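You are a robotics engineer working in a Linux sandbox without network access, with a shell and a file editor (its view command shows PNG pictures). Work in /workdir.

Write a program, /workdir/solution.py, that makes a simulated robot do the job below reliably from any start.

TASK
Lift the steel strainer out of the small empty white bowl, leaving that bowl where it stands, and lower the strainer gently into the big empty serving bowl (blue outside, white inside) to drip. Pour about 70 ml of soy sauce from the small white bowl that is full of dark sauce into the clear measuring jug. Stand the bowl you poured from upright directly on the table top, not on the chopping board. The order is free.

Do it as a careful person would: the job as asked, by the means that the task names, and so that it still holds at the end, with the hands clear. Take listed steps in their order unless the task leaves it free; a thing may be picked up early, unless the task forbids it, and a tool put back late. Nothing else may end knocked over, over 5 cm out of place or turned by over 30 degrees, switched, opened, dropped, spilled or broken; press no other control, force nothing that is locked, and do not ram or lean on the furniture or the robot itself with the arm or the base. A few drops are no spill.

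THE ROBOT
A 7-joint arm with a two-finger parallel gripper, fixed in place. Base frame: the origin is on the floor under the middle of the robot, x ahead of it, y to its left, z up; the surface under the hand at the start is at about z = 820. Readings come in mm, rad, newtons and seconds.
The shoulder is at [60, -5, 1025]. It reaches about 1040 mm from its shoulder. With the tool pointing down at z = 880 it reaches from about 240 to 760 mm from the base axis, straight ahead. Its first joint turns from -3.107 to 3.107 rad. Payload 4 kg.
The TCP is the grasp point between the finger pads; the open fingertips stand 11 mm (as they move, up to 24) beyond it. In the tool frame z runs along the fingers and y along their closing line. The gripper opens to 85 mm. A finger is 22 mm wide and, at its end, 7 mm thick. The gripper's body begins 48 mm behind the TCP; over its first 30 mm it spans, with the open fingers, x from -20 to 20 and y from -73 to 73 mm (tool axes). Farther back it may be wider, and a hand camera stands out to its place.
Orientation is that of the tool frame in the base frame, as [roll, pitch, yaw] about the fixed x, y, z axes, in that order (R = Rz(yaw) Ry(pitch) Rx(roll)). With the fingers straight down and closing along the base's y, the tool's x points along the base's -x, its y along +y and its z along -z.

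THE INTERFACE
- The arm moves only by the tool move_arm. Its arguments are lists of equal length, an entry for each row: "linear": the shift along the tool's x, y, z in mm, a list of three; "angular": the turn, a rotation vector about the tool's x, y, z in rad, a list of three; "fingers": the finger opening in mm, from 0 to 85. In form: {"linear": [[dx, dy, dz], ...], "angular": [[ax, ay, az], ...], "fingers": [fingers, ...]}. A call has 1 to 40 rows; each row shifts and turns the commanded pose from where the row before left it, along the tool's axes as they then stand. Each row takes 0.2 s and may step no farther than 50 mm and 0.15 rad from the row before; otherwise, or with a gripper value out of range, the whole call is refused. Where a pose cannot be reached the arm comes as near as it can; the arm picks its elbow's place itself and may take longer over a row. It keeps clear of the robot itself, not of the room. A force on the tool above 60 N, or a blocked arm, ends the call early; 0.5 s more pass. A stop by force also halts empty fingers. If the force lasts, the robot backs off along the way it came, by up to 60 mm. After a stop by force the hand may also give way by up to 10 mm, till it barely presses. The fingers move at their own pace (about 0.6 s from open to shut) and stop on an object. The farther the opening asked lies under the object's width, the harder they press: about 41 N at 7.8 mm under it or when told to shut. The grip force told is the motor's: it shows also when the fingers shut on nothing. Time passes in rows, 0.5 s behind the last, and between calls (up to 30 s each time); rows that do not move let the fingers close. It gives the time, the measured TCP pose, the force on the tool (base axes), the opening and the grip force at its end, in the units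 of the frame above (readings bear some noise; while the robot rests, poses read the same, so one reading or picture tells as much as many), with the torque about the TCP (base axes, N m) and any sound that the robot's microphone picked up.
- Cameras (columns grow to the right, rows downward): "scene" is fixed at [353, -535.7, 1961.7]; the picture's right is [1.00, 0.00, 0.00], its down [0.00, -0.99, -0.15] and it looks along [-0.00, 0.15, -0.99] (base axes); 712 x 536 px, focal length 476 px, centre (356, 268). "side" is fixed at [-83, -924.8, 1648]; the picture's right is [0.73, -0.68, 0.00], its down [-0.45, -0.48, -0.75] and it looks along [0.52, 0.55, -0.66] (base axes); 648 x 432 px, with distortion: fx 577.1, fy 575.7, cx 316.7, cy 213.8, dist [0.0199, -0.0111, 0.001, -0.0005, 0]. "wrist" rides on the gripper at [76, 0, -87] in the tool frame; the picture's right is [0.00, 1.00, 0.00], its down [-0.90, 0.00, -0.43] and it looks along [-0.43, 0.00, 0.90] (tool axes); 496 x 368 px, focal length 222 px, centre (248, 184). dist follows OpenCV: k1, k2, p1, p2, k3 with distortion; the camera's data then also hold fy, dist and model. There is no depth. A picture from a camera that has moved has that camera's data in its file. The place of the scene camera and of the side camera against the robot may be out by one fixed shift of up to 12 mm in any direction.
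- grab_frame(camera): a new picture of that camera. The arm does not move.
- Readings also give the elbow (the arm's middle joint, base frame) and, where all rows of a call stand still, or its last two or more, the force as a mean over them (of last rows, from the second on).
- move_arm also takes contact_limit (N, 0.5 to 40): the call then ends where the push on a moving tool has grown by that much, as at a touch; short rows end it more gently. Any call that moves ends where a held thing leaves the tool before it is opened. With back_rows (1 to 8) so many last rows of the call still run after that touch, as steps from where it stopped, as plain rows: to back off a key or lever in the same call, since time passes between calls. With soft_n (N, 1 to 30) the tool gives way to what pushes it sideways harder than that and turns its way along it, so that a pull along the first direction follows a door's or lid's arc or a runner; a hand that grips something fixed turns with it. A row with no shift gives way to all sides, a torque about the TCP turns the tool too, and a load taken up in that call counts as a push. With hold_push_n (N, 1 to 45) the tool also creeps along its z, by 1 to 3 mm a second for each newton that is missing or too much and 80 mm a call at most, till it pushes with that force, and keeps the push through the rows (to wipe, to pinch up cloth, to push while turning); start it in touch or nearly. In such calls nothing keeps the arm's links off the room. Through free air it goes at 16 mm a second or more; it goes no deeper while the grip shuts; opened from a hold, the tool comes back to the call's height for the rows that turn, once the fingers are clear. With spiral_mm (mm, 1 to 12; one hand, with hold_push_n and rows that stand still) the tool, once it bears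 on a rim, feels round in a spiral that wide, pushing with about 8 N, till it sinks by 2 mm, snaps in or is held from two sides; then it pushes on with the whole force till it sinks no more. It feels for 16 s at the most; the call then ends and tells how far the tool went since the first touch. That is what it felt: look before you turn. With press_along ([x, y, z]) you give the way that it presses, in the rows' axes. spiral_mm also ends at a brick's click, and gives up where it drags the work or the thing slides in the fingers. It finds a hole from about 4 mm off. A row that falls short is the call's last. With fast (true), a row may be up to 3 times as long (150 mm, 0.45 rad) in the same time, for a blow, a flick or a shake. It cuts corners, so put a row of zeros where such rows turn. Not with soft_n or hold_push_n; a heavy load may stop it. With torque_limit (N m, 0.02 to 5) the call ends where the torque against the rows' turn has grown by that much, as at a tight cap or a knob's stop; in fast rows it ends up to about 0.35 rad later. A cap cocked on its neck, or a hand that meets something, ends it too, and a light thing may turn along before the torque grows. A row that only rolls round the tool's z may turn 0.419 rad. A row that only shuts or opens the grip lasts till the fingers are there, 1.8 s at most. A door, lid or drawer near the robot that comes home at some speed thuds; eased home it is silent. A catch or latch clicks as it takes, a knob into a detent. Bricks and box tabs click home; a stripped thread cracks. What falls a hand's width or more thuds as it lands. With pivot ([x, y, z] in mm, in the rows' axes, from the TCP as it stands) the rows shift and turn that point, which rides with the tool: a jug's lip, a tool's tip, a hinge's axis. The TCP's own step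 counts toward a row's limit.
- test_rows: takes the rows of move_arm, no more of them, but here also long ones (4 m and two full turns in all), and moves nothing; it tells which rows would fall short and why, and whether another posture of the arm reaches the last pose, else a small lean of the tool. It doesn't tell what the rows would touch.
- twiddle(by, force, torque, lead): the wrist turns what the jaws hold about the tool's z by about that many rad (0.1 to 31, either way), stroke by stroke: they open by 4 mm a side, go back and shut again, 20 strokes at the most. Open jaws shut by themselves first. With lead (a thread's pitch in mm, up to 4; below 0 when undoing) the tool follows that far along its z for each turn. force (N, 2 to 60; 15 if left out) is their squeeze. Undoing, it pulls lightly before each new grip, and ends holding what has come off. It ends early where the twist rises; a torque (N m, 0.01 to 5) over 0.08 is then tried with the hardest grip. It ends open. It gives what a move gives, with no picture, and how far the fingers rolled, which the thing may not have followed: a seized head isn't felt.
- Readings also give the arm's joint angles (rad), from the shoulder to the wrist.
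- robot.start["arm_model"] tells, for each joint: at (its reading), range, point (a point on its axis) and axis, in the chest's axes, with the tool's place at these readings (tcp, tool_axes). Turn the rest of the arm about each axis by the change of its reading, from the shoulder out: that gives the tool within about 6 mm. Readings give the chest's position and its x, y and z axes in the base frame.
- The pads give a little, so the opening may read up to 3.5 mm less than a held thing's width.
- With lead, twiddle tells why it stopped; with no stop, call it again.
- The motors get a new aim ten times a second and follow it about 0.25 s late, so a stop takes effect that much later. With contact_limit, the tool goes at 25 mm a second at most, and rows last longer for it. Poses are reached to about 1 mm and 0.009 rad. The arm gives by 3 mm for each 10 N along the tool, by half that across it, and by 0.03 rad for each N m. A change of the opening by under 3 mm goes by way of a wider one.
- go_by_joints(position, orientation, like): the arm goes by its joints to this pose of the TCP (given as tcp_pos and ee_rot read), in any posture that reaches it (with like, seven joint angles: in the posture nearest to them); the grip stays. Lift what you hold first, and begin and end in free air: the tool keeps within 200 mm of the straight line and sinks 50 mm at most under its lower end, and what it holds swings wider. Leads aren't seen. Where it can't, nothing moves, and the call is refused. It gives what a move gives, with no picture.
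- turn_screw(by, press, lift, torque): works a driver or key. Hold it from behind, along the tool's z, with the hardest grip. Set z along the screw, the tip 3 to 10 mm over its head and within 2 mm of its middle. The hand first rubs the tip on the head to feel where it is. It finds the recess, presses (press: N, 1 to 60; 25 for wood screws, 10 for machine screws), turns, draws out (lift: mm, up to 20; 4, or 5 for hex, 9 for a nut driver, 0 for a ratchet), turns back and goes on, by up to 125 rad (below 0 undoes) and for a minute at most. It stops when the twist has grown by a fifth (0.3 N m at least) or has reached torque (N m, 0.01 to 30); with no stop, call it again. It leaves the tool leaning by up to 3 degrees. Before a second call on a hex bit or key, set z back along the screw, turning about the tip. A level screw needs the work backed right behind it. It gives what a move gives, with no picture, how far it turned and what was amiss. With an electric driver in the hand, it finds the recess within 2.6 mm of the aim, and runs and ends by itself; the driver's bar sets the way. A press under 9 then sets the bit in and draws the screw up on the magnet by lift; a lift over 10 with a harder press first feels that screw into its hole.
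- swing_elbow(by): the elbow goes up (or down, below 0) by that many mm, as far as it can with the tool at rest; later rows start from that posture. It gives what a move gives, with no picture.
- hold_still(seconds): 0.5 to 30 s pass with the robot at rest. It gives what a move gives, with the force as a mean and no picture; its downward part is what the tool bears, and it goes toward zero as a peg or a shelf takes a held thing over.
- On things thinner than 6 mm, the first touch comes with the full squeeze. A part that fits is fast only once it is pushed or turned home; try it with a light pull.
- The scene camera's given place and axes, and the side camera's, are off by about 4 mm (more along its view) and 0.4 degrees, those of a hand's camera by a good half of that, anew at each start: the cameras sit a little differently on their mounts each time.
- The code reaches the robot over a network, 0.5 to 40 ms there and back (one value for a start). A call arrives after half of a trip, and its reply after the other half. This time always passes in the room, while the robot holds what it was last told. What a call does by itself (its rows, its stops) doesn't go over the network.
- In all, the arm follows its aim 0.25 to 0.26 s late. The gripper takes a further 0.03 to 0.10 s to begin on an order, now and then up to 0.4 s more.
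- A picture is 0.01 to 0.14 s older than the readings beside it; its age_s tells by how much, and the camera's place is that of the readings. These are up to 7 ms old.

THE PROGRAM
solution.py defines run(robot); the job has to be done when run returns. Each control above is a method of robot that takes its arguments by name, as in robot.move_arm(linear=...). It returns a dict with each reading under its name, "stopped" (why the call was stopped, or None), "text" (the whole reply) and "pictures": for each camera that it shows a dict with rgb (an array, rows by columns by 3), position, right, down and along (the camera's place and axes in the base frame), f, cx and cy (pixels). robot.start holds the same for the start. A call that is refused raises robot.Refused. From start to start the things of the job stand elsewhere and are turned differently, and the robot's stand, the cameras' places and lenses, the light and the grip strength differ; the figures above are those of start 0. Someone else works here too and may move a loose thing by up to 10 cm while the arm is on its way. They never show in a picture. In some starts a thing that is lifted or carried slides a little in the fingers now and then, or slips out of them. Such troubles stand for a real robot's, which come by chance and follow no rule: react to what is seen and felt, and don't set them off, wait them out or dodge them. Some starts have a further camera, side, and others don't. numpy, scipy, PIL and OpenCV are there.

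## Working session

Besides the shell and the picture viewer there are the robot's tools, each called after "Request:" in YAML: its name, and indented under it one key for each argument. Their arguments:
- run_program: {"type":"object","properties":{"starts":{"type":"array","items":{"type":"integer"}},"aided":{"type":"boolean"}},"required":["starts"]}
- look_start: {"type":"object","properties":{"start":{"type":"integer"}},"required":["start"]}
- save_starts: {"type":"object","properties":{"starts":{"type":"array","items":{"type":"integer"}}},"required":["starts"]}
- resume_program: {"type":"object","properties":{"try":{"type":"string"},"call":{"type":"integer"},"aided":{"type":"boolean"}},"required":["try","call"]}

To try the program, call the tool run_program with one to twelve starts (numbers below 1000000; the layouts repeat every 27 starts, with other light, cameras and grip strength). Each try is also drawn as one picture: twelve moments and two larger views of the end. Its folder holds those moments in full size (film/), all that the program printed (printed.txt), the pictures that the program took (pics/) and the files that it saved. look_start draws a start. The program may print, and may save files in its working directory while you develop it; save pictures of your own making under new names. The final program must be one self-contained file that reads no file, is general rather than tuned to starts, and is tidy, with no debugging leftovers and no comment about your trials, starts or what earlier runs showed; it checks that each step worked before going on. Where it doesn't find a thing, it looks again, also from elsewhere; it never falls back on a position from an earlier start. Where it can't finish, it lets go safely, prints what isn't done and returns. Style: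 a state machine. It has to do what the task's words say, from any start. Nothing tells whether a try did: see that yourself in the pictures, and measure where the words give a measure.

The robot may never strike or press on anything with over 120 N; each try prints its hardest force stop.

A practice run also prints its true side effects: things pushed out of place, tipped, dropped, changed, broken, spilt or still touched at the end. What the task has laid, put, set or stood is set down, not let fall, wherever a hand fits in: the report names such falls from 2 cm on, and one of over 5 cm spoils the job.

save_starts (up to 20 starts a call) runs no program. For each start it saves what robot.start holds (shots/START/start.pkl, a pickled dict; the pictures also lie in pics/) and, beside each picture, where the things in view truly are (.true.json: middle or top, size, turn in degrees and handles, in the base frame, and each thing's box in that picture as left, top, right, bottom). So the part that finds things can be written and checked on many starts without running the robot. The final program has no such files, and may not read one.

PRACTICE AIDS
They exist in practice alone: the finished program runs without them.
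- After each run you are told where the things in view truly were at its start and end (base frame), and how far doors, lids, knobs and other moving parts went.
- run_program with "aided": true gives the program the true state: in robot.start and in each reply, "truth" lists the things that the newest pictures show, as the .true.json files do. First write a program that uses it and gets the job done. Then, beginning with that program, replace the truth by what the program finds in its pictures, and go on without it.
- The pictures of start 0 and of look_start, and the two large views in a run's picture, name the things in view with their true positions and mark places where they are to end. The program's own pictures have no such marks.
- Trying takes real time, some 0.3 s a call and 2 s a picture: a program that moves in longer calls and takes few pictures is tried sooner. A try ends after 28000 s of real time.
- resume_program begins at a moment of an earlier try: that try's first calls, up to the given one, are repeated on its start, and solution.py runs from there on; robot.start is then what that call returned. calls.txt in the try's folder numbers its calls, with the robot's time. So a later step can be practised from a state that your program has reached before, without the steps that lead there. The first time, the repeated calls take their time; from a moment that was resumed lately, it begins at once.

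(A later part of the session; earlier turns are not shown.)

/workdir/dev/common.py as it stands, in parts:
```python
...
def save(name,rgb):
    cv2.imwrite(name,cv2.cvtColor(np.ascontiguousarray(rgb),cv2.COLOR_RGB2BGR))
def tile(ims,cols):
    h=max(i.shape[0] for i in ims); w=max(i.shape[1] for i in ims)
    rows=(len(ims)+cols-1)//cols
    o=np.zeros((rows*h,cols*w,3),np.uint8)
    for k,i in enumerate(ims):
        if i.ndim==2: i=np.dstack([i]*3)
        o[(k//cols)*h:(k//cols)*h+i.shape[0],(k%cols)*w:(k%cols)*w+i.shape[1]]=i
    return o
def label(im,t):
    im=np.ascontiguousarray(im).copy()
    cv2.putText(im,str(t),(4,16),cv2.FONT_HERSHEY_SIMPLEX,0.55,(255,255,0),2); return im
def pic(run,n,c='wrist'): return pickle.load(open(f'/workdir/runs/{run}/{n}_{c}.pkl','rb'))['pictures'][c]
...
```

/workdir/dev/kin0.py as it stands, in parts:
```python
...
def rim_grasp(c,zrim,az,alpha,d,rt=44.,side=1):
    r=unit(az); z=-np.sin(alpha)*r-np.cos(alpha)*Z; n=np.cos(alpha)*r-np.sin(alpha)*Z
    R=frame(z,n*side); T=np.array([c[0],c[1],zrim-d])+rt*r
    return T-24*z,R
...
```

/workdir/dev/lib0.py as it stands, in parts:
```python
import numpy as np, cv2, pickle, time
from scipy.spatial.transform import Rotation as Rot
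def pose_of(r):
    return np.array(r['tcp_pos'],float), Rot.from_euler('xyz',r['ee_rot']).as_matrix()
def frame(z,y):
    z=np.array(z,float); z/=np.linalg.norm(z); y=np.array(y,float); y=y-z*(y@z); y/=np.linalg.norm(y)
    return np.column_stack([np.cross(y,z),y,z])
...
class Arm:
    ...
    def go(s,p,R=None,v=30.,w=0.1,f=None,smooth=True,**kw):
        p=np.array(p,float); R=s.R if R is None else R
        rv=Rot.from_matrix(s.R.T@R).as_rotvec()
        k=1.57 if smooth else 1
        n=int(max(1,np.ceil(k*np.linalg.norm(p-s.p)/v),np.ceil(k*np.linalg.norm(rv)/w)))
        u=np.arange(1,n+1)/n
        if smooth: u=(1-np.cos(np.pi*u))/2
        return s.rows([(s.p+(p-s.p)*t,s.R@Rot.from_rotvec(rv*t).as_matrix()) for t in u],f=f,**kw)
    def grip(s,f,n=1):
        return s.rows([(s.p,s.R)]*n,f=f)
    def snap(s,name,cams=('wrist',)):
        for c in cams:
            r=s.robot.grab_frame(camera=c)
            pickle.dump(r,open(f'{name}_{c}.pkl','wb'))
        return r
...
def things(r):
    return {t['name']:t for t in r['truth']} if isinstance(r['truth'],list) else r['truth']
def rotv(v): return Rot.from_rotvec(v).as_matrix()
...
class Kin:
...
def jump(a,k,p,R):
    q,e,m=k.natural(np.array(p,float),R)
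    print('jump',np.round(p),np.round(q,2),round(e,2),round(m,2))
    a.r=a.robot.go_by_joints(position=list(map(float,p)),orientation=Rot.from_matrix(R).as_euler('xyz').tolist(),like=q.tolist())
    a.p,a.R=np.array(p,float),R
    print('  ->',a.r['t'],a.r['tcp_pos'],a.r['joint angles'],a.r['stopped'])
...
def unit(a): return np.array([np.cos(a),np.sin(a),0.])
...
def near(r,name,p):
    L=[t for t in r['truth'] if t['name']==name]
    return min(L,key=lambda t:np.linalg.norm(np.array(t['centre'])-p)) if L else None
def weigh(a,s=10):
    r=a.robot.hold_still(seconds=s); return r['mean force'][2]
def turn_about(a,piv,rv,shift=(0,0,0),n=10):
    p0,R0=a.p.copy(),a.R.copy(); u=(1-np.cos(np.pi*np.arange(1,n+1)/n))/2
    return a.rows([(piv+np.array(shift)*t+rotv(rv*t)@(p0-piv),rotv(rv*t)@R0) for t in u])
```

View /workdir/dev/t.png

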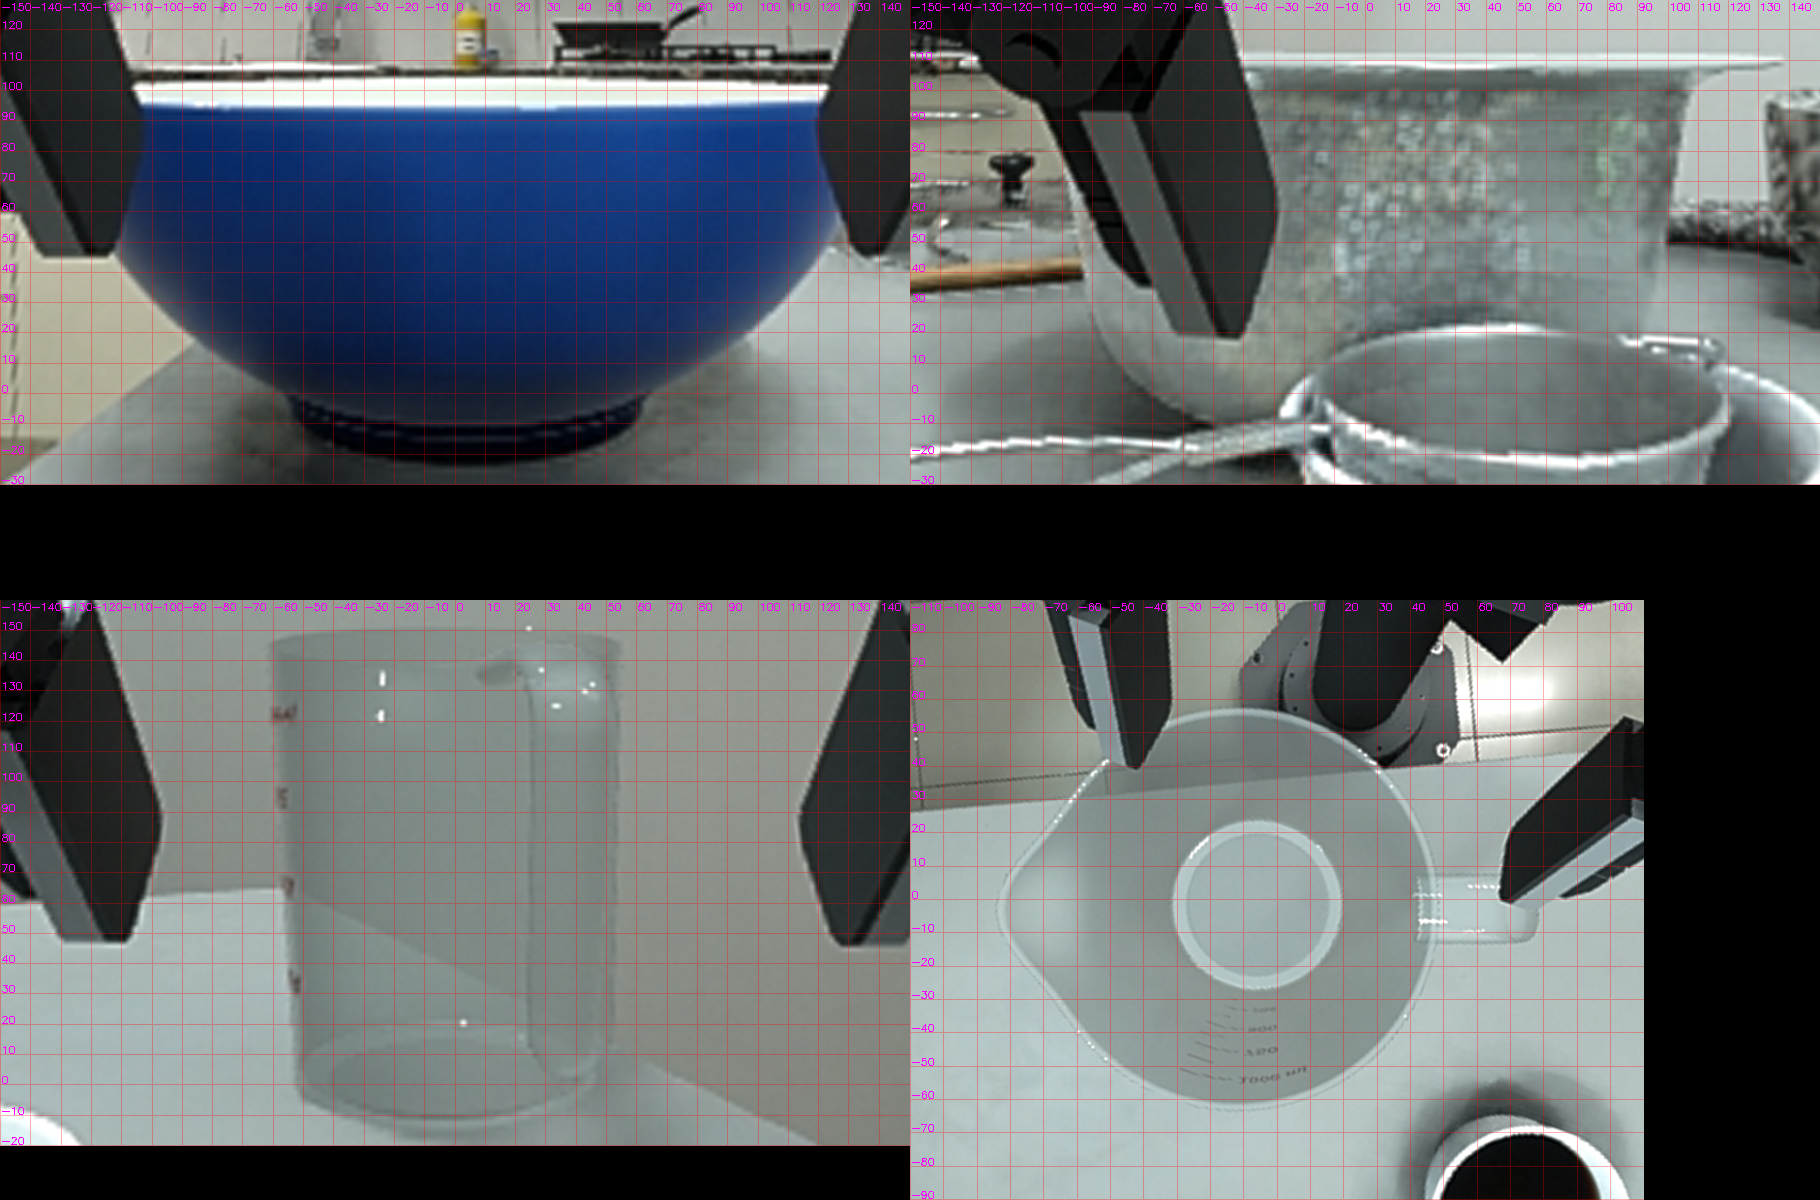

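```bash
cd /workdir; cat dev/lib0.py - > solution.py <<'E'
def st(a,tag):
    t=near(a.r,'steel strainer',a.p); print('   ',tag,t and (t['centre'],t['yaw'],t['tilt'],t['foot_top_z']))
def run(robot):
    a=Arm(robot); k=Kin(robot.start); T=things(robot.start)
    s=T['steel strainer']; c=np.array(s['centre'],float); u=unit(np.radians(s['yaw'])); v=np.cross(Z,u)
    lean=np.radians(13)
    z=-np.cos(lean)*Z-np.sin(lean)*u
    R=frame(z,v)
    if R[:,0]@u>0: R=frame(z,-v)
    g=c+65*u; g[2]=872
    p=g-z*13
    jump(a,k,p+[0,0,200],R); a.grip(48)
    a.go(p-z*90); a.snap('pre'); a.go(p-z*30); a.go(p,v=6); a.snap('g0'); st(a,'at')
    a.grip(32); a.grip(24); st(a,'touch'); a.grip(0); st(a,'closed'); a.snap('g1')
    for d in [(3,20),(10,34),(14,44),(45,46),(50,130)]:
        a.go(p+v*d[0]+Z*d[1],v=5); st(a,d)
        if a.r['stopped']: return
    a.snap('up'); print('w',weigh(a,10))
    basket=c-47.5*u; basket[2]=828; basket=basket+(a.p-p)
    b=np.array(T['serving bowl']['centre'],float)
    u2=np.array([60-b[0],-b[1],0]); u2/=np.linalg.norm(u2)
    da=np.arctan2(np.cross(u,u2)[2],u@u2)
    tgt=b-22*u2; tgt[2]=basket[2]
    turn_about(a,basket,Z*da,tgt-basket,n=25); st(a,'over')
    if a.r['stopped']: return
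    turn_about(a,tgt,np.cross(u2,Z)*np.radians(13),n=5); st(a,'pitched'); a.snap('over')
    a.go(a.p+Z*(831+6.5+15-tgt[2]),v=20); st(a,'low'); a.snap('low')
    r=a.go(a.p-Z*25,v=1.5,smooth=False,contact_limit=2.0); st(a,'contact'); a.snap('contact',('wrist','side'))
    print(robot.hold_still(seconds=3)['mean force'])
    a.grip(24); st(a,'loose'); a.grip(30); st(a,'loose2'); a.grip(42); st(a,'open')
    a.go(a.p-a.R[:,2]*30,v=6); a.go(a.p+Z*150); a.snap('end',('wrist','side')); st(a,'end')
E

```

```text
(no output)
```

Request:
run_program:
  starts: [24,7]
  aided: true

```text
start 24: the program ran to its end; ended at 66 s after 34 calls; force stops 0; side effects: none; picture: runs/008_start24/film.png
truly, at the start (base frame, mm): steel strainer middle [595.0, -447.0, 851.0], turned 142.0 degrees; serving bowl middle [612.0, 0.0, 870.0], turned -49.0 degrees; small bowl middle [347.0, -452.0, 841.0], turned 18.0 degrees; measuring jug middle [149.0, -407.0, 892.0], turned 40.0 degrees; work table top [587.0, -445.0, 820.0], turned -135.0 degrees
truly, at the end (base frame, mm): steel strainer middle [594.0, 1.0, 863.0], turned -180.0 degrees; serving bowl middle [612.0, 0.0, 870.0], turned -49.0 degrees; small bowl middle [347.0, -452.0, 841.0], turned 18.0 degrees; measuring jug middle [149.0, -407.0, 892.0], turned 40.0 degrees; work table top [587.0, -445.0, 820.0], turned -135.0 degrees; left table drawer middle [662.0, -75.0, 721.0], slid to 0.0 (shut 0.0, open 320.0)
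truly, parts that move: right table drawer slides from 0 (shut) to 320 (open) mm: 0 at the start, 0 to 0 on the way, 0 at the end; left table drawer slides from 0 (shut) to 320 (open) mm: 0 at the start, 0 to 0 on the way, 0 at the end
[ 510.9 -444.3 1014.3] err [ 0.2  0.3 -0.4] [-0.    -0.003 -0.003] F [0.1, -0.3, -0.7] [0.02, 0.04, -0.01] w 29.3 40.7 None [] [-0.798, 0.644, -0.003, 1.073, -0.03, 1.199, 0.134]
    (50, 130) ([564.0, -486.0, 980.0], 142.0, 0, [957.0, 1004.0])
w -0.49
mv 46.8 [ 518.3   -0.  1014.1] err [-0.3  0.  -0.6] [ 0.002 -0.003  0.   ] F [-0.3, -0.2, 0.0] [-0.04, 0.04, -0.01] w 29.3 39.8 None [] [-0.218, 0.246, -0.269, 1.719, 0.087, 0.955, -0.077]
    over ([582.0, 0.0, 972.0], -179.0, 9, [933.0, 1011.0])
mv 48.4 [5.3430e+02 2.0000e-01 1.0389e+03] err [ 0.   0.2 -0.3] [-0.004  0.002  0.002] F [0.2, -0.4, 0.0] [0.0, 0.0, 0.02] w 29.3 40.3 None [] [-0.162, 0.424, -0.253, 1.356, 0.108, 1.377, -0.089]
    pitched ([587.0, 0.0, 983.0], -179.0, 22, [923.0, 1044.0])
mv 50.7 [534.1  -0.  933.8] err [-0.2  0.   0.1] [-0.004  0.002  0.   ] F [0.0, -0.2, 0.4] [0.02, -0.02, -0.02] w 29.3 40.0 None [] [-0.175, 0.513, -0.265, 1.574, 0.15, 1.075, -0.129]
    low ([586.0, 0.0, 878.0], -179.0, 22, [817.0, 939.0])
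mv 54.7 [5.341e+02 5.000e-01 9.084e+02] err [-0.2  0.5 -0.3] [-0.004 -0.002 -0.   ] F [-0.8, -0.3, 1.9] [0.02, -0.11, 0.01] w 29.3 40.1 None [] [-0.168, 0.541, -0.257, 1.618, 0.159, 1.002, -0.138]
    contact ([594.0, 1.0, 864.0], -179.0, 10, [822.0, 906.0])
[-0.13, -0.01, 0.43]
mv 59.6 [5.342e+02 5.000e-01 9.082e+02] err [-0.1  0.5 -0.5] [-0.004 -0.002 -0.   ] F [0.6, 0.0, -0.8] [0.01, -0.08, 0.01] w 29.3 21.8 None [] [-0.168, 0.543, -0.257, 1.616, 0.159, 1.002, -0.138]
    loose ([594.0, 1.0, 864.0], -179.0, 10, [822.0, 906.0])
mv 60.8 [5.342e+02 5.000e-01 9.082e+02] err [-0.1  0.5 -0.5] [-0.004 -0.002 -0.   ] F [0.2, -0.7, 0.3] [-0.03, 0.02, -0.01] w 30.1 0.1 None [] [-0.168, 0.543, -0.257, 1.616, 0.159, 1.002, -0.138]
    loose2 ([594.0, 1.0, 863.0], -180.0, 9, [824.0, 902.0])
mv 61.8 [5.342e+02 5.000e-01 9.082e+02] err [-0.1  0.5 -0.5] [-0.004 -0.002 -0.   ] F [0.3, -0.3, 0.3] [0.0, -0.01, 0.01] w 41.6 0.1 None [] [-0.168, 0.543, -0.257, 1.616, 0.159, 1.002, -0.138]
    open ([594.0, 1.0, 863.0], -180.0, 9, [824.0, 902.0])
mv 63.9 [ 5.338e+02 -8.000e-01  9.384e+02] err [-0.5 -0.8 -0.3] [-0.004 -0.002 -0.   ] F [0.0, -0.3, 1.3] [-0.01, 0.03, 0.0] w 41.6 0.2 None [] [-0.175, 0.504, -0.262, 1.571, 0.145, 1.084, -0.124]
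mv 66.0 [ 5.3390e+02 -2.0000e-01  1.0883e+03] err [-0.4 -0.2 -0.4] [-0.002 -0.002 -0.   ] F [-0.6, -0.1, 0.0] [-0.02, 0.0, 0.02] w 41.6 0.1 None [] [-0.164, 0.405, -0.264, 1.227, 0.105, 1.52, -0.084]
    end ([594.0, 1.0, 863.0], -180.0, 9, [824.0, 902.0])

start 7: the program ran to its end; ended at 31 s after 16 calls; force stops 0; side effects: strainer was dropped, not set down; picture: runs/008_start7/film.png
truly, at the start (base frame, mm): steel strainer middle [637.0, 55.0, 851.0], turned -173.0 degrees; serving bowl middle [332.0, 247.0, 870.0], turned -175.0 degrees; small bowl middle [678.0, -99.0, 845.0], turned -14.0 degrees; measuring jug middle [327.0, -391.0, 892.0], turned -163.0 degrees; work table top [630.0, 50.0, 820.0], turned -90.0 degrees
truly, at the end (base frame, mm): steel strainer middle [528.0, -3.0, 841.0], turned 179.0 degrees; serving bowl middle [332.0, 247.0, 870.0], turned -175.0 degrees; small bowl middle [678.0, -99.0, 845.0], turned -14.0 degrees; measuring jug middle [327.0, -391.0, 892.0], turned -163.0 degrees; work table top [630.0, 50.0, 820.0], turned -90.0 degrees; small bowl middle [686.0, 54.0, 845.0], turned 91.0 degrees; chopping board middle [678.0, -15.0, 822.0], turned 91.0 degrees; aluminium pot middle [708.0, 197.0, 876.0], turned 91.0 degrees; teaspoon middle [610.0, -295.0, 827.0], turned 10.0 degrees; green bowl middle [955.0, -5.0, 841.0], turned -90.0 degrees; lid middle [810.0, -350.0, 998.0], turned -102.0 degrees; sauce bottle middle [810.0, -350.0, 911.0], turned -102.0 degrees; lid middle [975.0, -150.0, 887.0], turned -80.0 degrees
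5.0, 851.0], -173.0, 0, [828.0, 874.0])
mv 15.0 [569.8  46.8 884.2] err [ 0.2  0.1 -0.5] [-0.003 -0.003 -0.004] F [-0.8, -0.9, 0.3] [-0.02, 0.01, 0.0] w 32.1 0.1 None [] [0.098, 0.508, 0.016, 1.78, -0.019, 0.625, 0.047]
mv 16.1 [569.8  46.9 884.3] err [ 0.2  0.2 -0.4] [-0.003 -0.003 -0.002] F [0.3, 0.4, -0.6] [0.01, 0.0, -0.02] w 29.3 26.9 None [] [0.098, 0.508, 0.014, 1.78, -0.017, 0.625, 0.047]
    touch ([637.0, 55.0, 851.0], -173.0, 0, [828.0, 874.0])
mv 17.4 [569.8  46.9 884.3] err [ 0.2  0.2 -0.4] [-0.003 -0.003 -0.002] F [-0.1, 0.0, 0.2] [0.03, 0.0, 0.04] w 29.3 40.9 None [] [0.098, 0.508, 0.016, 1.78, -0.017, 0.625, 0.047]
    closed ([637.0, 55.0, 851.0], -173.0, 0, [828.0, 874.0])
mv 19.3 [570.   43.8 904.9] err [0.1 0.1 0.2] [-0.005 -0.003 -0.002] F [0.5, 0.1, 0.1] [0.0, 0.04, 0.01] w 29.3 40.9 None [] [0.091, 0.476, 0.014, 1.752, -0.017, 0.684, 0.054]
    (3, 20) ([637.0, 52.0, 871.0], -173.0, 0, [848.0, 894.0])
mv 20.8 [570.7  37.  918.8] err [-0.1  0.2  0.1] [-0.003 -0.003 -0.002] F [0.2, 0.6, -1.1] [-0.02, 0.04, -0.04] w 29.3 40.9 None [] [0.073, 0.457, 0.012, 1.733, -0.021, 0.724, 0.072]
    (10, 34) ([638.0, 45.0, 885.0], -173.0, 0, [862.0, 908.0])
mv 22.1 [570.7  32.6 928.4] err [-0.6 -0.2 -0.3] [-0.003 -0.003 -0.004] F [0.3, 0.1, -0.1] [-0.01, 0.03, -0.04] w 29.3 41.2 None [] [0.063, 0.443, 0.01, 1.717, -0.023, 0.752, 0.08]
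    (14, 44) ([638.0, 40.0, 895.0], -173.0, 0, [872.0, 918.0])
mv 24.6 [576.    2.6 929.9] err [ 0.9  0.5 -0.8] [-0.003 -0.003 -0.004] F [-0.5, 0.6, 0.5] [-0.02, 0.06, 0.0] w 29.3 41.2 None [] [-0.01, 0.45, 0.003, 1.7, -0.04, 0.764, 0.159]
    (45, 46) ([643.0, 11.0, 896.0], -173.0, 0, [873.0, 919.0])
mv 31.0 [ 575.8   -2.5 1014.6] err [ 0.1  0.4 -0.1] [-0.002 -0.    -0.002] F [0.3, -0.8, 0.5] [0.03, -0.03, -0.01] w 0.0 33.8 stopped in row 27: the held thing left the tool; the commanded pose is now the measured one [] [-0.021, 0.363, 0.007, 1.539, -0.038, 1.016, 0.164]
t: 31.0
tcp_pos: [575.8, -2.5, 1014.6]
ee_rot: [3.14, -0.227, 0.121]
force: [0.3, -0.8, 0.5]
moment: [0.03, -0.03, -0.01]
width: 0.0
grip_force: 33.8
joint angles: [-0.021, 0.363, 0.007, 1.539, -0.038, 1.016, 0.164]
elbow: [209.5, -10.1, 1419.0]
joints allow a turn about the tool's z of: [4.014, -3.84]
chest position: [0.1, -0.1, 1024.7]
chest axes: [[1.0, 0.0, 0.0], [0.0, 1.0, 0.0], [0.0, 0.0, 1.0]]
stopped in row 27: the held thing left the tool; the commanded pose is now the measured one
    (50, 130) ([528.0, -3.0, 841.0], 179.0, 6, [808.0, 874.0])
```

View /workdir/runs/008_start7/film.png

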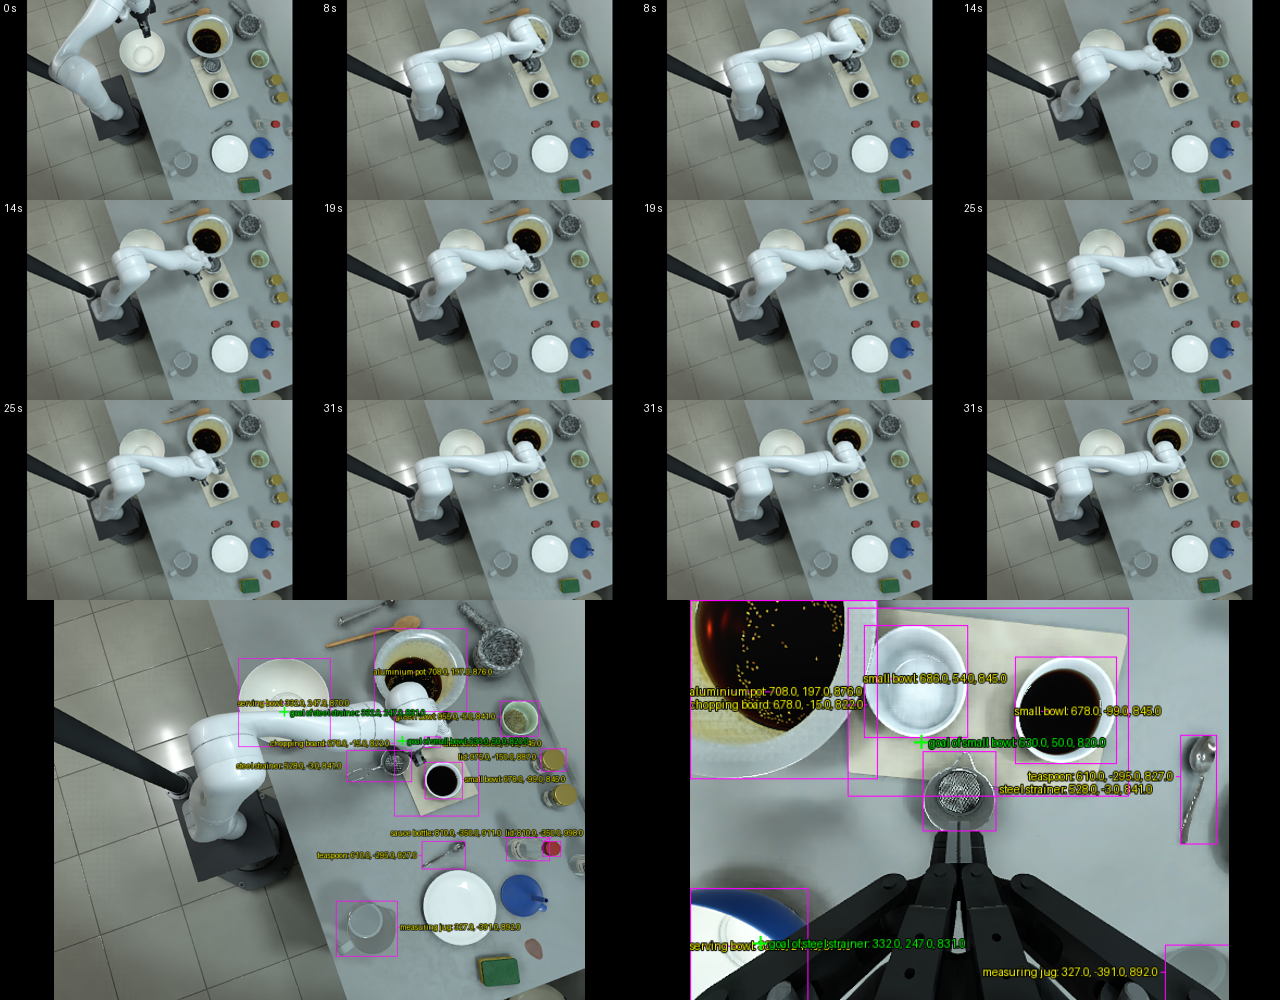

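```bash
cd /workdir/dev; python3 -c "
from common import *
R='008_start24'
ims=[label(pic(R,n)['rgb'],n) for n in ['pre','g0','g1','up','over','low','contact','end']]
save('t.png',tile(ims,4))
"
```

```text
(no output)
```

View /workdir/dev/t.png

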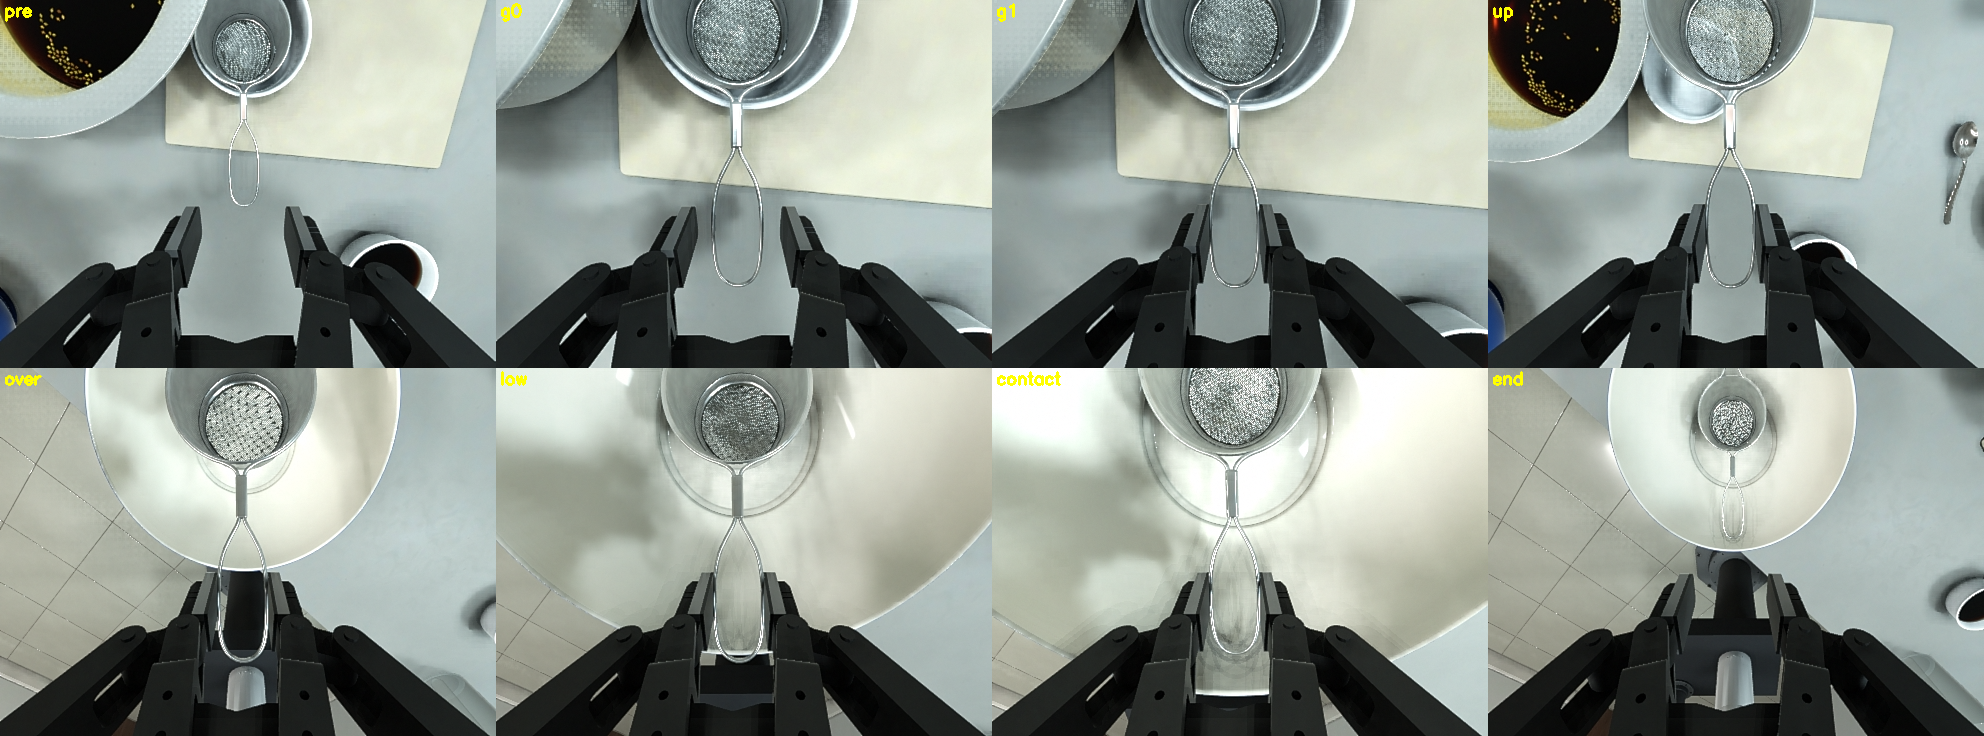

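```bash
cd /workdir; python3 - <<'E'
s=open('dev/base0.py').read()
s=s.replace("import numpy as np, cv2, pickle, time","import numpy as np, cv2, pickle, time, builtins\nLOG=open('log.txt','w') if __name__!='lib0' else None\ndef print(*a):\n    builtins.print(*a,file=LOG,flush=True)\nsay=builtins.print")
open('dev/base0.py','w').write(s)
E
cat dev/base0.py dev/kin0.py > dev/lib0.py
cat > dev/exp_str.py <<'E'
class Watch:
    def __init__(s,a,name): s.a=a; s.name=name; s.last=None; s.out=[]
    def __call__(s,tag):
        a=s.a; t=near(a.r,s.name,a.p)
        if t is None: return
        p,R=pose_of(a.r); h=R.T@(np.array(t['centre'])-p)
        print('   ',tag,t['centre'],t['yaw'],t['tilt'],np.round(h))
        if s.last is None or np.linalg.norm(h-s.last)>2.2:
            s.out.append(f"{tag}@{a.r['t']}:{np.round(h).astype(int).tolist()} tilt{t['tilt']} w{a.r['width']} g{a.r['grip_force']}"); s.last=h
def run(robot):
    a=Arm(robot); k=Kin(robot.start); T=things(robot.start); st=Watch(a,'steel strainer')
    try: go(robot,a,k,T,st)
    finally: say(' | '.join(st.out), 'LOST' if a.r['stopped'] else '')
def go(robot,a,k,T,st):
    s=T['steel strainer']; c=np.array(s['centre'],float); u=unit(np.radians(s['yaw'])); v=np.cross(Z,u)
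    basket=c-47.5*u; basket[2]=828
    if MODE=='handle':
        lean=np.radians(13)
        z=-np.cos(lean)*Z-np.sin(lean)*u
        R=frame(z,v)
        if R[:,0]@u>0: R=frame(z,-v)
        g=c+65*u; g[2]=872
        p=g-z*8; op=48; cl=[32,0]
    else:
        p,R=rim_grasp(basket,874,np.radians(s['yaw']+80),np.radians(15),20,rt=33.5)
        if R[:,0]@u>0: R=R@np.diag([-1,-1,1.])
        op=11; cl=[0]; z=R[:,2]
    jump(a,k,p+[0,0,200],R); a.grip(op)
    a.go(p-z*60); a.snap('pre'); a.go(p-z*30); a.go(p,v=4,contact_limit=4); st('at')
    if a.r['stopped']: return
    for f in cl: a.grip(f)
    st('closed'); a.snap('g1')
    for d in [(3,20),(10,34),(14,44),(45,46),(50,90),(50,130)]:
        a.go(p+v*d[0]+Z*d[1],v=10); st(d)
        if a.r['stopped']: return
    basket=basket+(a.p-p)
    b=np.array(T['serving bowl']['centre'],float)
    tgt=b-22*u; tgt[2]=basket[2]
    p0=a.p.copy()
    for f in [.25,.5,.75,1,.5,0,.5,1]:
        a.go(p0+(tgt-basket)*f,v=25); st(f)
        if a.r['stopped']: return
    turn_about(a,tgt,np.cross(u,Z)*np.radians(13),n=5); st('pitched'); a.snap('over')
    a.go(a.p+Z*(831+6.5+15-tgt[2]),v=20); st('low')
    if a.r['stopped']: return
    r=a.go(a.p-Z*18,v=1.5,smooth=False,contact_limit=2.0); st('contact')
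    a.grip(op); st('open')
    a.go(a.p-a.R[:,2]*30,v=6); a.go(a.p+Z*150)
E
(cat dev/lib0.py; echo "MODE='handle'"; cat dev/exp_str.py) > solution.py
```

```text
(no output)
```

Request:
run_program:
  starts: [7,24,1,2,3,5,6,9]
  aided: true

```text
start 7: the program ran to its end; ended at 58 s after 30 calls; force stops 0; side effects: none; picture: runs/009_start7/film.png
truly, at the start (base frame, mm): steel strainer middle [637.0, 55.0, 851.0], turned -173.0 degrees; serving bowl middle [332.0, 247.0, 870.0], turned -175.0 degrees; small bowl middle [678.0, -99.0, 845.0], turned -14.0 degrees; measuring jug middle [327.0, -391.0, 892.0], turned -163.0 degrees; work table top [630.0, 50.0, 820.0], turned -90.0 degrees
truly, at the end (base frame, mm): steel strainer middle [311.0, 244.0, 864.0], turned -173.0 degrees; serving bowl middle [332.0, 247.0, 870.0], turned -175.0 degrees; small bowl middle [678.0, -99.0, 845.0], turned -14.0 degrees; measuring jug middle [327.0, -391.0, 892.0], turned -163.0 degrees; work table top [630.0, 50.0, 820.0], turned -90.0 degrees
at@14.9:[59, 0, 43] tilt0 w48.1 g0.0 | open@53.3:[57, 0, 46] tilt11 w48.4 g0.0

start 24: the program ran to its end; ended at 62 s after 30 calls; force stops 0; side effects: none; picture: runs/009_start24/film.png
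truly, at the start (base frame, mm): steel strainer middle [595.0, -447.0, 851.0], turned 142.0 degrees; serving bowl middle [612.0, 0.0, 870.0], turned -49.0 degrees; small bowl middle [347.0, -452.0, 841.0], turned 18.0 degrees; measuring jug middle [149.0, -407.0, 892.0], turned 40.0 degrees; work table top [587.0, -445.0, 820.0], turned -135.0 degrees
truly, at the end (base frame, mm): steel strainer middle [589.0, 1.0, 874.0], turned 141.0 degrees; serving bowl middle [612.0, 0.0, 870.0], turned -49.0 degrees; small bowl middle [347.0, -452.0, 841.0], turned 18.0 degrees; measuring jug middle [149.0, -407.0, 892.0], turned 40.0 degrees; work table top [587.0, -445.0, 820.0], turned -135.0 degrees; left table drawer middle [662.0, -75.0, 721.0], slid to 0.0 (shut 0.0, open 320.0)
truly, parts that move: right table drawer slides from 0 (shut) to 320 (open) mm: 0 at the start, 0 to 0 on the way, 0 at the end; left table drawer slides from 0 (shut) to 320 (open) mm: 0 at the start, 0 to 0 on the way, 0 at the end
at@15.6:[59, 0, 43] tilt0 w48.6 g0.1 | (45, 46)@22.5:[64, 17, 27] tilt90 w2.7 g36.4 | open@58.0:[59, 12, 37] tilt76 w48.4 g0.0

start 1: the program ran to its end; ended at 63 s after 30 calls; force stops 0; side effects: none; picture: runs/009_start1/film.png
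truly, at the start (base frame, mm): steel strainer middle [631.0, -411.0, 851.0], turned 142.0 degrees; serving bowl middle [622.0, 45.0, 870.0], turned 45.0 degrees; small bowl middle [552.0, -579.0, 845.0], turned 65.0 degrees; measuring jug middle [265.0, -438.0, 892.0], turned 17.0 degrees; work table top [622.0, -410.0, 820.0], turned -135.0 degrees
truly, at the end (base frame, mm): steel strainer middle [605.0, 58.0, 865.0], turned 142.0 degrees; serving bowl middle [622.0, 45.0, 870.0], turned 45.0 degrees; small bowl middle [552.0, -579.0, 845.0], turned 65.0 degrees; measuring jug middle [265.0, -438.0, 892.0], turned 17.0 degrees; work table top [622.0, -410.0, 820.0], turned -135.0 degrees
truly, parts that move: left table drawer slides from 0 (shut) to 320 (open) mm: 0 at the start, 0 to 0 on the way, 0 at the end
at@15.0:[58, 0, 43] tilt0 w48.1 g0.1 | open@58.5:[57, 0, 45] tilt11 w48.4 g0.1

start 2: the program ran to its end; ended at 58 s after 30 calls; force stops 0; side effects: none; picture: runs/009_start2/film.png
truly, at the start (base frame, mm): steel strainer middle [595.0, -376.0, 851.0], turned 142.0 degrees; serving bowl middle [568.0, 19.0, 870.0], turned 130.0 degrees; small bowl middle [609.0, -655.0, 841.0], turned -123.0 degrees; measuring jug middle [302.0, -180.0, 892.0], turned 18.0 degrees; work table top [587.0, -375.0, 820.0], turned -135.0 degrees
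truly, at the end (base frame, mm): steel strainer middle [553.0, 32.0, 864.0], turned 143.0 degrees; serving bowl middle [568.0, 19.0, 870.0], turned 130.0 degrees; small bowl middle [609.0, -655.0, 841.0], turned -123.0 degrees; measuring jug middle [302.0, -180.0, 892.0], turned 18.0 degrees; work table top [587.0, -375.0, 820.0], turned -135.0 degrees; left table drawer middle [662.0, -4.0, 721.0], slid to 0.0 (shut 0.0, open 320.0)
truly, parts that move: right table drawer slides from 0 (shut) to 320 (open) mm: 0 at the start, 0 to 0 on the way, 0 at the end; left table drawer slides from 0 (shut) to 320 (open) mm: 0 at the start, 0 to 0 on the way, 0 at the end
at@12.4:[59, -1, 43] tilt0 w47.9 g0.0 | open@53.8:[58, -1, 47] tilt10 w47.6 g0.0

start 3: the program ran to its end; ended at 56 s after 30 calls; force stops 0; side effects: none; picture: runs/009_start3/film.png
truly, at the start (base frame, mm): steel strainer middle [525.0, -447.0, 851.0], turned 142.0 degrees; serving bowl middle [380.0, -180.0, 870.0], turned 36.0 degrees; small bowl middle [404.0, -739.0, 841.0], turned -134.0 degrees; measuring jug middle [82.0, -433.0, 892.0], turned 97.0 degrees; work table top [516.0, -445.0, 820.0], turned -135.0 degrees; aluminium pot middle [676.0, -397.0, 876.0], turned 47.0 degrees; small bowl middle [559.0, -482.0, 845.0], turned 47.0 degrees
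truly, at the end (base frame, mm): steel strainer middle [364.0, -167.0, 864.0], turned 142.0 degrees; serving bowl middle [380.0, -180.0, 870.0], turned 36.0 degrees; small bowl middle [404.0, -739.0, 841.0], turned -134.0 degrees; measuring jug middle [82.0, -433.0, 892.0], turned 97.0 degrees; work table top [516.0, -445.0, 820.0], turned -135.0 degrees
at@15.2:[59, 0, 44] tilt0 w48.1 g0.0 | open@51.9:[57, 0, 46] tilt10 w48.6 g0.1

start 5: the program ran to its end; ended at 55 s after 30 calls; force stops 0; side effects: none; picture: runs/009_start5/film.png
truly, at the start (base frame, mm): steel strainer middle [595.0, -376.0, 851.0], turned 142.0 degrees; serving bowl middle [441.0, -118.0, 870.0], turned 160.0 degrees; small bowl middle [535.0, -516.0, 845.0], turned 167.0 degrees; measuring jug middle [189.0, -298.0, 892.0], turned -13.0 degrees; work table top [587.0, -375.0, 820.0], turned -135.0 degrees
truly, at the end (base frame, mm): steel strainer middle [425.0, -104.0, 864.0], turned 142.0 degrees; serving bowl middle [441.0, -118.0, 870.0], turned 160.0 degrees; small bowl middle [535.0, -516.0, 845.0], turned 167.0 degrees; measuring jug middle [189.0, -298.0, 892.0], turned -13.0 degrees; work table top [587.0, -375.0, 820.0], turned -135.0 degrees
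truly, parts that move: right table drawer slides from 0 (shut) to 320 (open) mm: 0 at the start, 0 to 0 on the way, 0 at the end
at@13.8:[59, 0, 43] tilt0 w48.3 g0.1 | open@50.3:[56, 0, 48] tilt10 w47.7 g0.0

start 6: the program ran to its end; ended at 55 s after 30 calls; force stops 0; side effects: none; picture: runs/009_start6/film.png
truly, at the start (base frame, mm): steel strainer middle [595.0, -376.0, 851.0], turned 142.0 degrees; serving bowl middle [469.0, -74.0, 870.0], turned -37.0 degrees; small bowl middle [671.0, -566.0, 841.0], turned -111.0 degrees; measuring jug middle [221.0, -370.0, 892.0], turned -155.0 degrees; work table top [587.0, -375.0, 820.0], turned -135.0 degrees
truly, at the end (base frame, mm): steel strainer middle [452.0, -61.0, 864.0], turned 142.0 degrees; serving bowl middle [469.0, -74.0, 870.0], turned -37.0 degrees; small bowl middle [671.0, -566.0, 841.0], turned -111.0 degrees; measuring jug middle [221.0, -370.0, 892.0], turned -155.0 degrees; work table top [587.0, -375.0, 820.0], turned -135.0 degrees; left table drawer middle [662.0, -4.0, 721.0], slid to 0.0 (shut 0.0, open 320.0)
truly, parts that move: right table drawer slides from 0 (shut) to 320 (open) mm: 0 at the start, 0 to 0 on the way, 0 at the end; left table drawer slides from 0 (shut) to 320 (open) mm: 0 at the start, 0 to 0 on the way, 0 at the end
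at@13.8:[59, 0, 43] tilt0 w48.0 g0.1 | open@51.0:[57, 0, 47] tilt10 w48.5 g0.0

start 9: the program ran to its end; ended at 57 s after 30 calls; force stops 0; side effects: none; picture: runs/009_start9/film.png
truly, at the start (base frame, mm): steel strainer middle [560.0, -411.0, 851.0], turned 142.0 degrees; serving bowl middle [537.0, -85.0, 870.0], turned -135.0 degrees; small bowl middle [495.0, -570.0, 845.0], turned -56.0 degrees; measuring jug middle [120.0, -465.0, 892.0], turned -50.0 degrees; work table top [552.0, -410.0, 820.0], turned -135.0 degrees
truly, at the end (base frame, mm): steel strainer middle [522.0, -75.0, 862.0], turned 143.0 degrees; serving bowl middle [537.0, -85.0, 870.0], turned -135.0 degrees; small bowl middle [495.0, -570.0, 845.0], turned -56.0 degrees; measuring jug middle [120.0, -465.0, 892.0], turned -50.0 degrees; work table top [552.0, -410.0, 820.0], turned -135.0 degrees; left table drawer middle [626.0, -39.0, 721.0], slid to 0.0 (shut 0.0, open 320.0)
truly, parts that move: right table drawer slides from 0 (shut) to 320 (open) mm: 0 at the start, 0 to 0 on the way, 0 at the end; left table drawer slides from 0 (shut) to 320 (open) mm: 0 at the start, 0 to 0 on the way, 0 at the end
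at@16.0:[60, 0, 43] tilt0 w48.2 g0.0 | open@53.0:[60, 2, 48] tilt9 w48.5 g0.1
```

```bash
cd /workdir; (cat dev/lib0.py; echo "MODE='wall'"; cat dev/exp_str.py) > solution.py
```

```text
(no output)
```

Request:
run_program:
  starts: [7,24,24,24,7]
  aided: true

```text
start 7: the program ran to its end; ended at 57 s after 29 calls; force stops 0; side effects: none; picture: runs/010_start7/film.png
truly, at the start (base frame, mm): steel strainer middle [637.0, 55.0, 851.0], turned -173.0 degrees; serving bowl middle [332.0, 247.0, 870.0], turned -175.0 degrees; small bowl middle [678.0, -99.0, 845.0], turned -14.0 degrees; measuring jug middle [327.0, -391.0, 892.0], turned -163.0 degrees; work table top [630.0, 50.0, 820.0], turned -90.0 degrees
truly, at the end (base frame, mm): steel strainer middle [313.0, 244.0, 863.0], turned -173.0 degrees; serving bowl middle [332.0, 247.0, 870.0], turned -175.0 degrees; small bowl middle [678.0, -99.0, 845.0], turned -14.0 degrees; measuring jug middle [327.0, -391.0, 892.0], turned -163.0 degrees; work table top [630.0, 50.0, 820.0], turned -90.0 degrees; aluminium pot middle [708.0, 197.0, 876.0], turned 91.0 degrees; small bowl middle [684.0, 53.0, 845.0], turned 92.0 degrees; wooden spoon middle [660.0, 395.0, 828.0], turned -4.0 degrees; chopping board middle [678.0, -15.0, 822.0], turned 91.0 degrees
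at@15.2:[-48, -18, 32] tilt0 w10.3 g0.0 | closed@16.1:[-46, -23, 31] tilt1 w5.5 g39.6 | (10, 34)@18.6:[-46, -23, 34] tilt1 w5.5 g39.6 | 0.5@35.7:[-45, -23, 31] tilt1 w5.5 g39.3 | open@52.7:[-45, -22, 38] tilt9 w10.8 g0.0

start 24: the program crashed; ended at 0 s after 1 calls; force stops 0; side effects: none; picture: runs/010_start24/film.png
truly, at the start (base frame, mm): steel strainer middle [595.0, -447.0, 851.0], turned 142.0 degrees; serving bowl middle [612.0, 0.0, 870.0], turned -49.0 degrees; small bowl middle [347.0, -452.0, 841.0], turned 18.0 degrees; measuring jug middle [149.0, -407.0, 892.0], turned 40.0 degrees; work table top [587.0, -445.0, 820.0], turned -135.0 degrees
truly, at the end (base frame, mm): steel strainer middle [595.0, -447.0, 851.0], turned 142.0 degrees; serving bowl middle [612.0, 0.0, 870.0], turned -49.0 degrees; small bowl middle [347.0, -452.0, 841.0], turned 18.0 degrees; measuring jug middle [149.0, -407.0, 892.0], turned 40.0 degrees; work table top [587.0, -445.0, 820.0], turned -135.0 degrees
 
Traceback (most recent call last):
  File "solution.py", line 136, in run
    try: go(robot,a,k,T,st)
         ~~^^^^^^^^^^^^^^^^
  File "solution.py", line 152, in go
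    jump(a,k,p+[0,0,200],R); a.grip(op)
    ~~~~^^^^^^^^^^^^^^^^^^^
  File "solution.py", line 102, in jump
    a.r=a.robot.go_by_joints(position=list(map(float,p)),orientation=Rot.from_matrix(R).as_euler('xyz').tolist(),like=q.tolist())
        ~~~~~~~~~~~~~~~~~~~~^^^^^^^^^^^^^^^^^^^^^^^^^^^^^^^^^^^^^^^^^^^^^^^^^^^^^^^^^^^^^^^^^^^^^^^^^^^^^^^^^^^^^^^^^^^^^^^^^^^^^
Refused: it found no way there; nothing moved
```

```bash
cd /workdir; python3 - <<'E'
s=open('dev/exp_str.py').read()
s=s.replace("""        p,R=rim_grasp(basket,874,np.radians(s['yaw']+80),np.radians(15),20,rt=33.5)
        if R[:,0]@u>0: R=R@np.diag([-1,-1,1.])
""","""        p,R=rim_grasp(basket,874,np.radians(s['yaw']+70),np.radians(15),19,rt=35.0)
        if R[:,0]@u>0: R=R@np.diag([-1,-1,1.])
        piv=p+R[:,2]*15; R=R@rotv([0,np.radians(18),0]); p=piv-R[:,2]*15
""")
s=s.replace("jump(a,k,p+[0,0,200],R)","jump(a,k,p-R[:,2]*200,R)")
s=s.replace("for f in [.25,.5,.75,1,.5,0,.5,1]:","for f in [.25,.5,.75,1,.5,0,.5,1,.5,0,.5,1,.5,0,.5,1]:")
s=s.replace("a.go(p0+(tgt-basket)*f,v=25)","a.go(p0+(tgt-basket)*f,v=20)")
open('dev/exp_str.py','w').write(s)
E
(cat dev/lib0.py; echo "MODE='wall'"; cat dev/exp_str.py) > solution.py
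```

```text
(no output)
```

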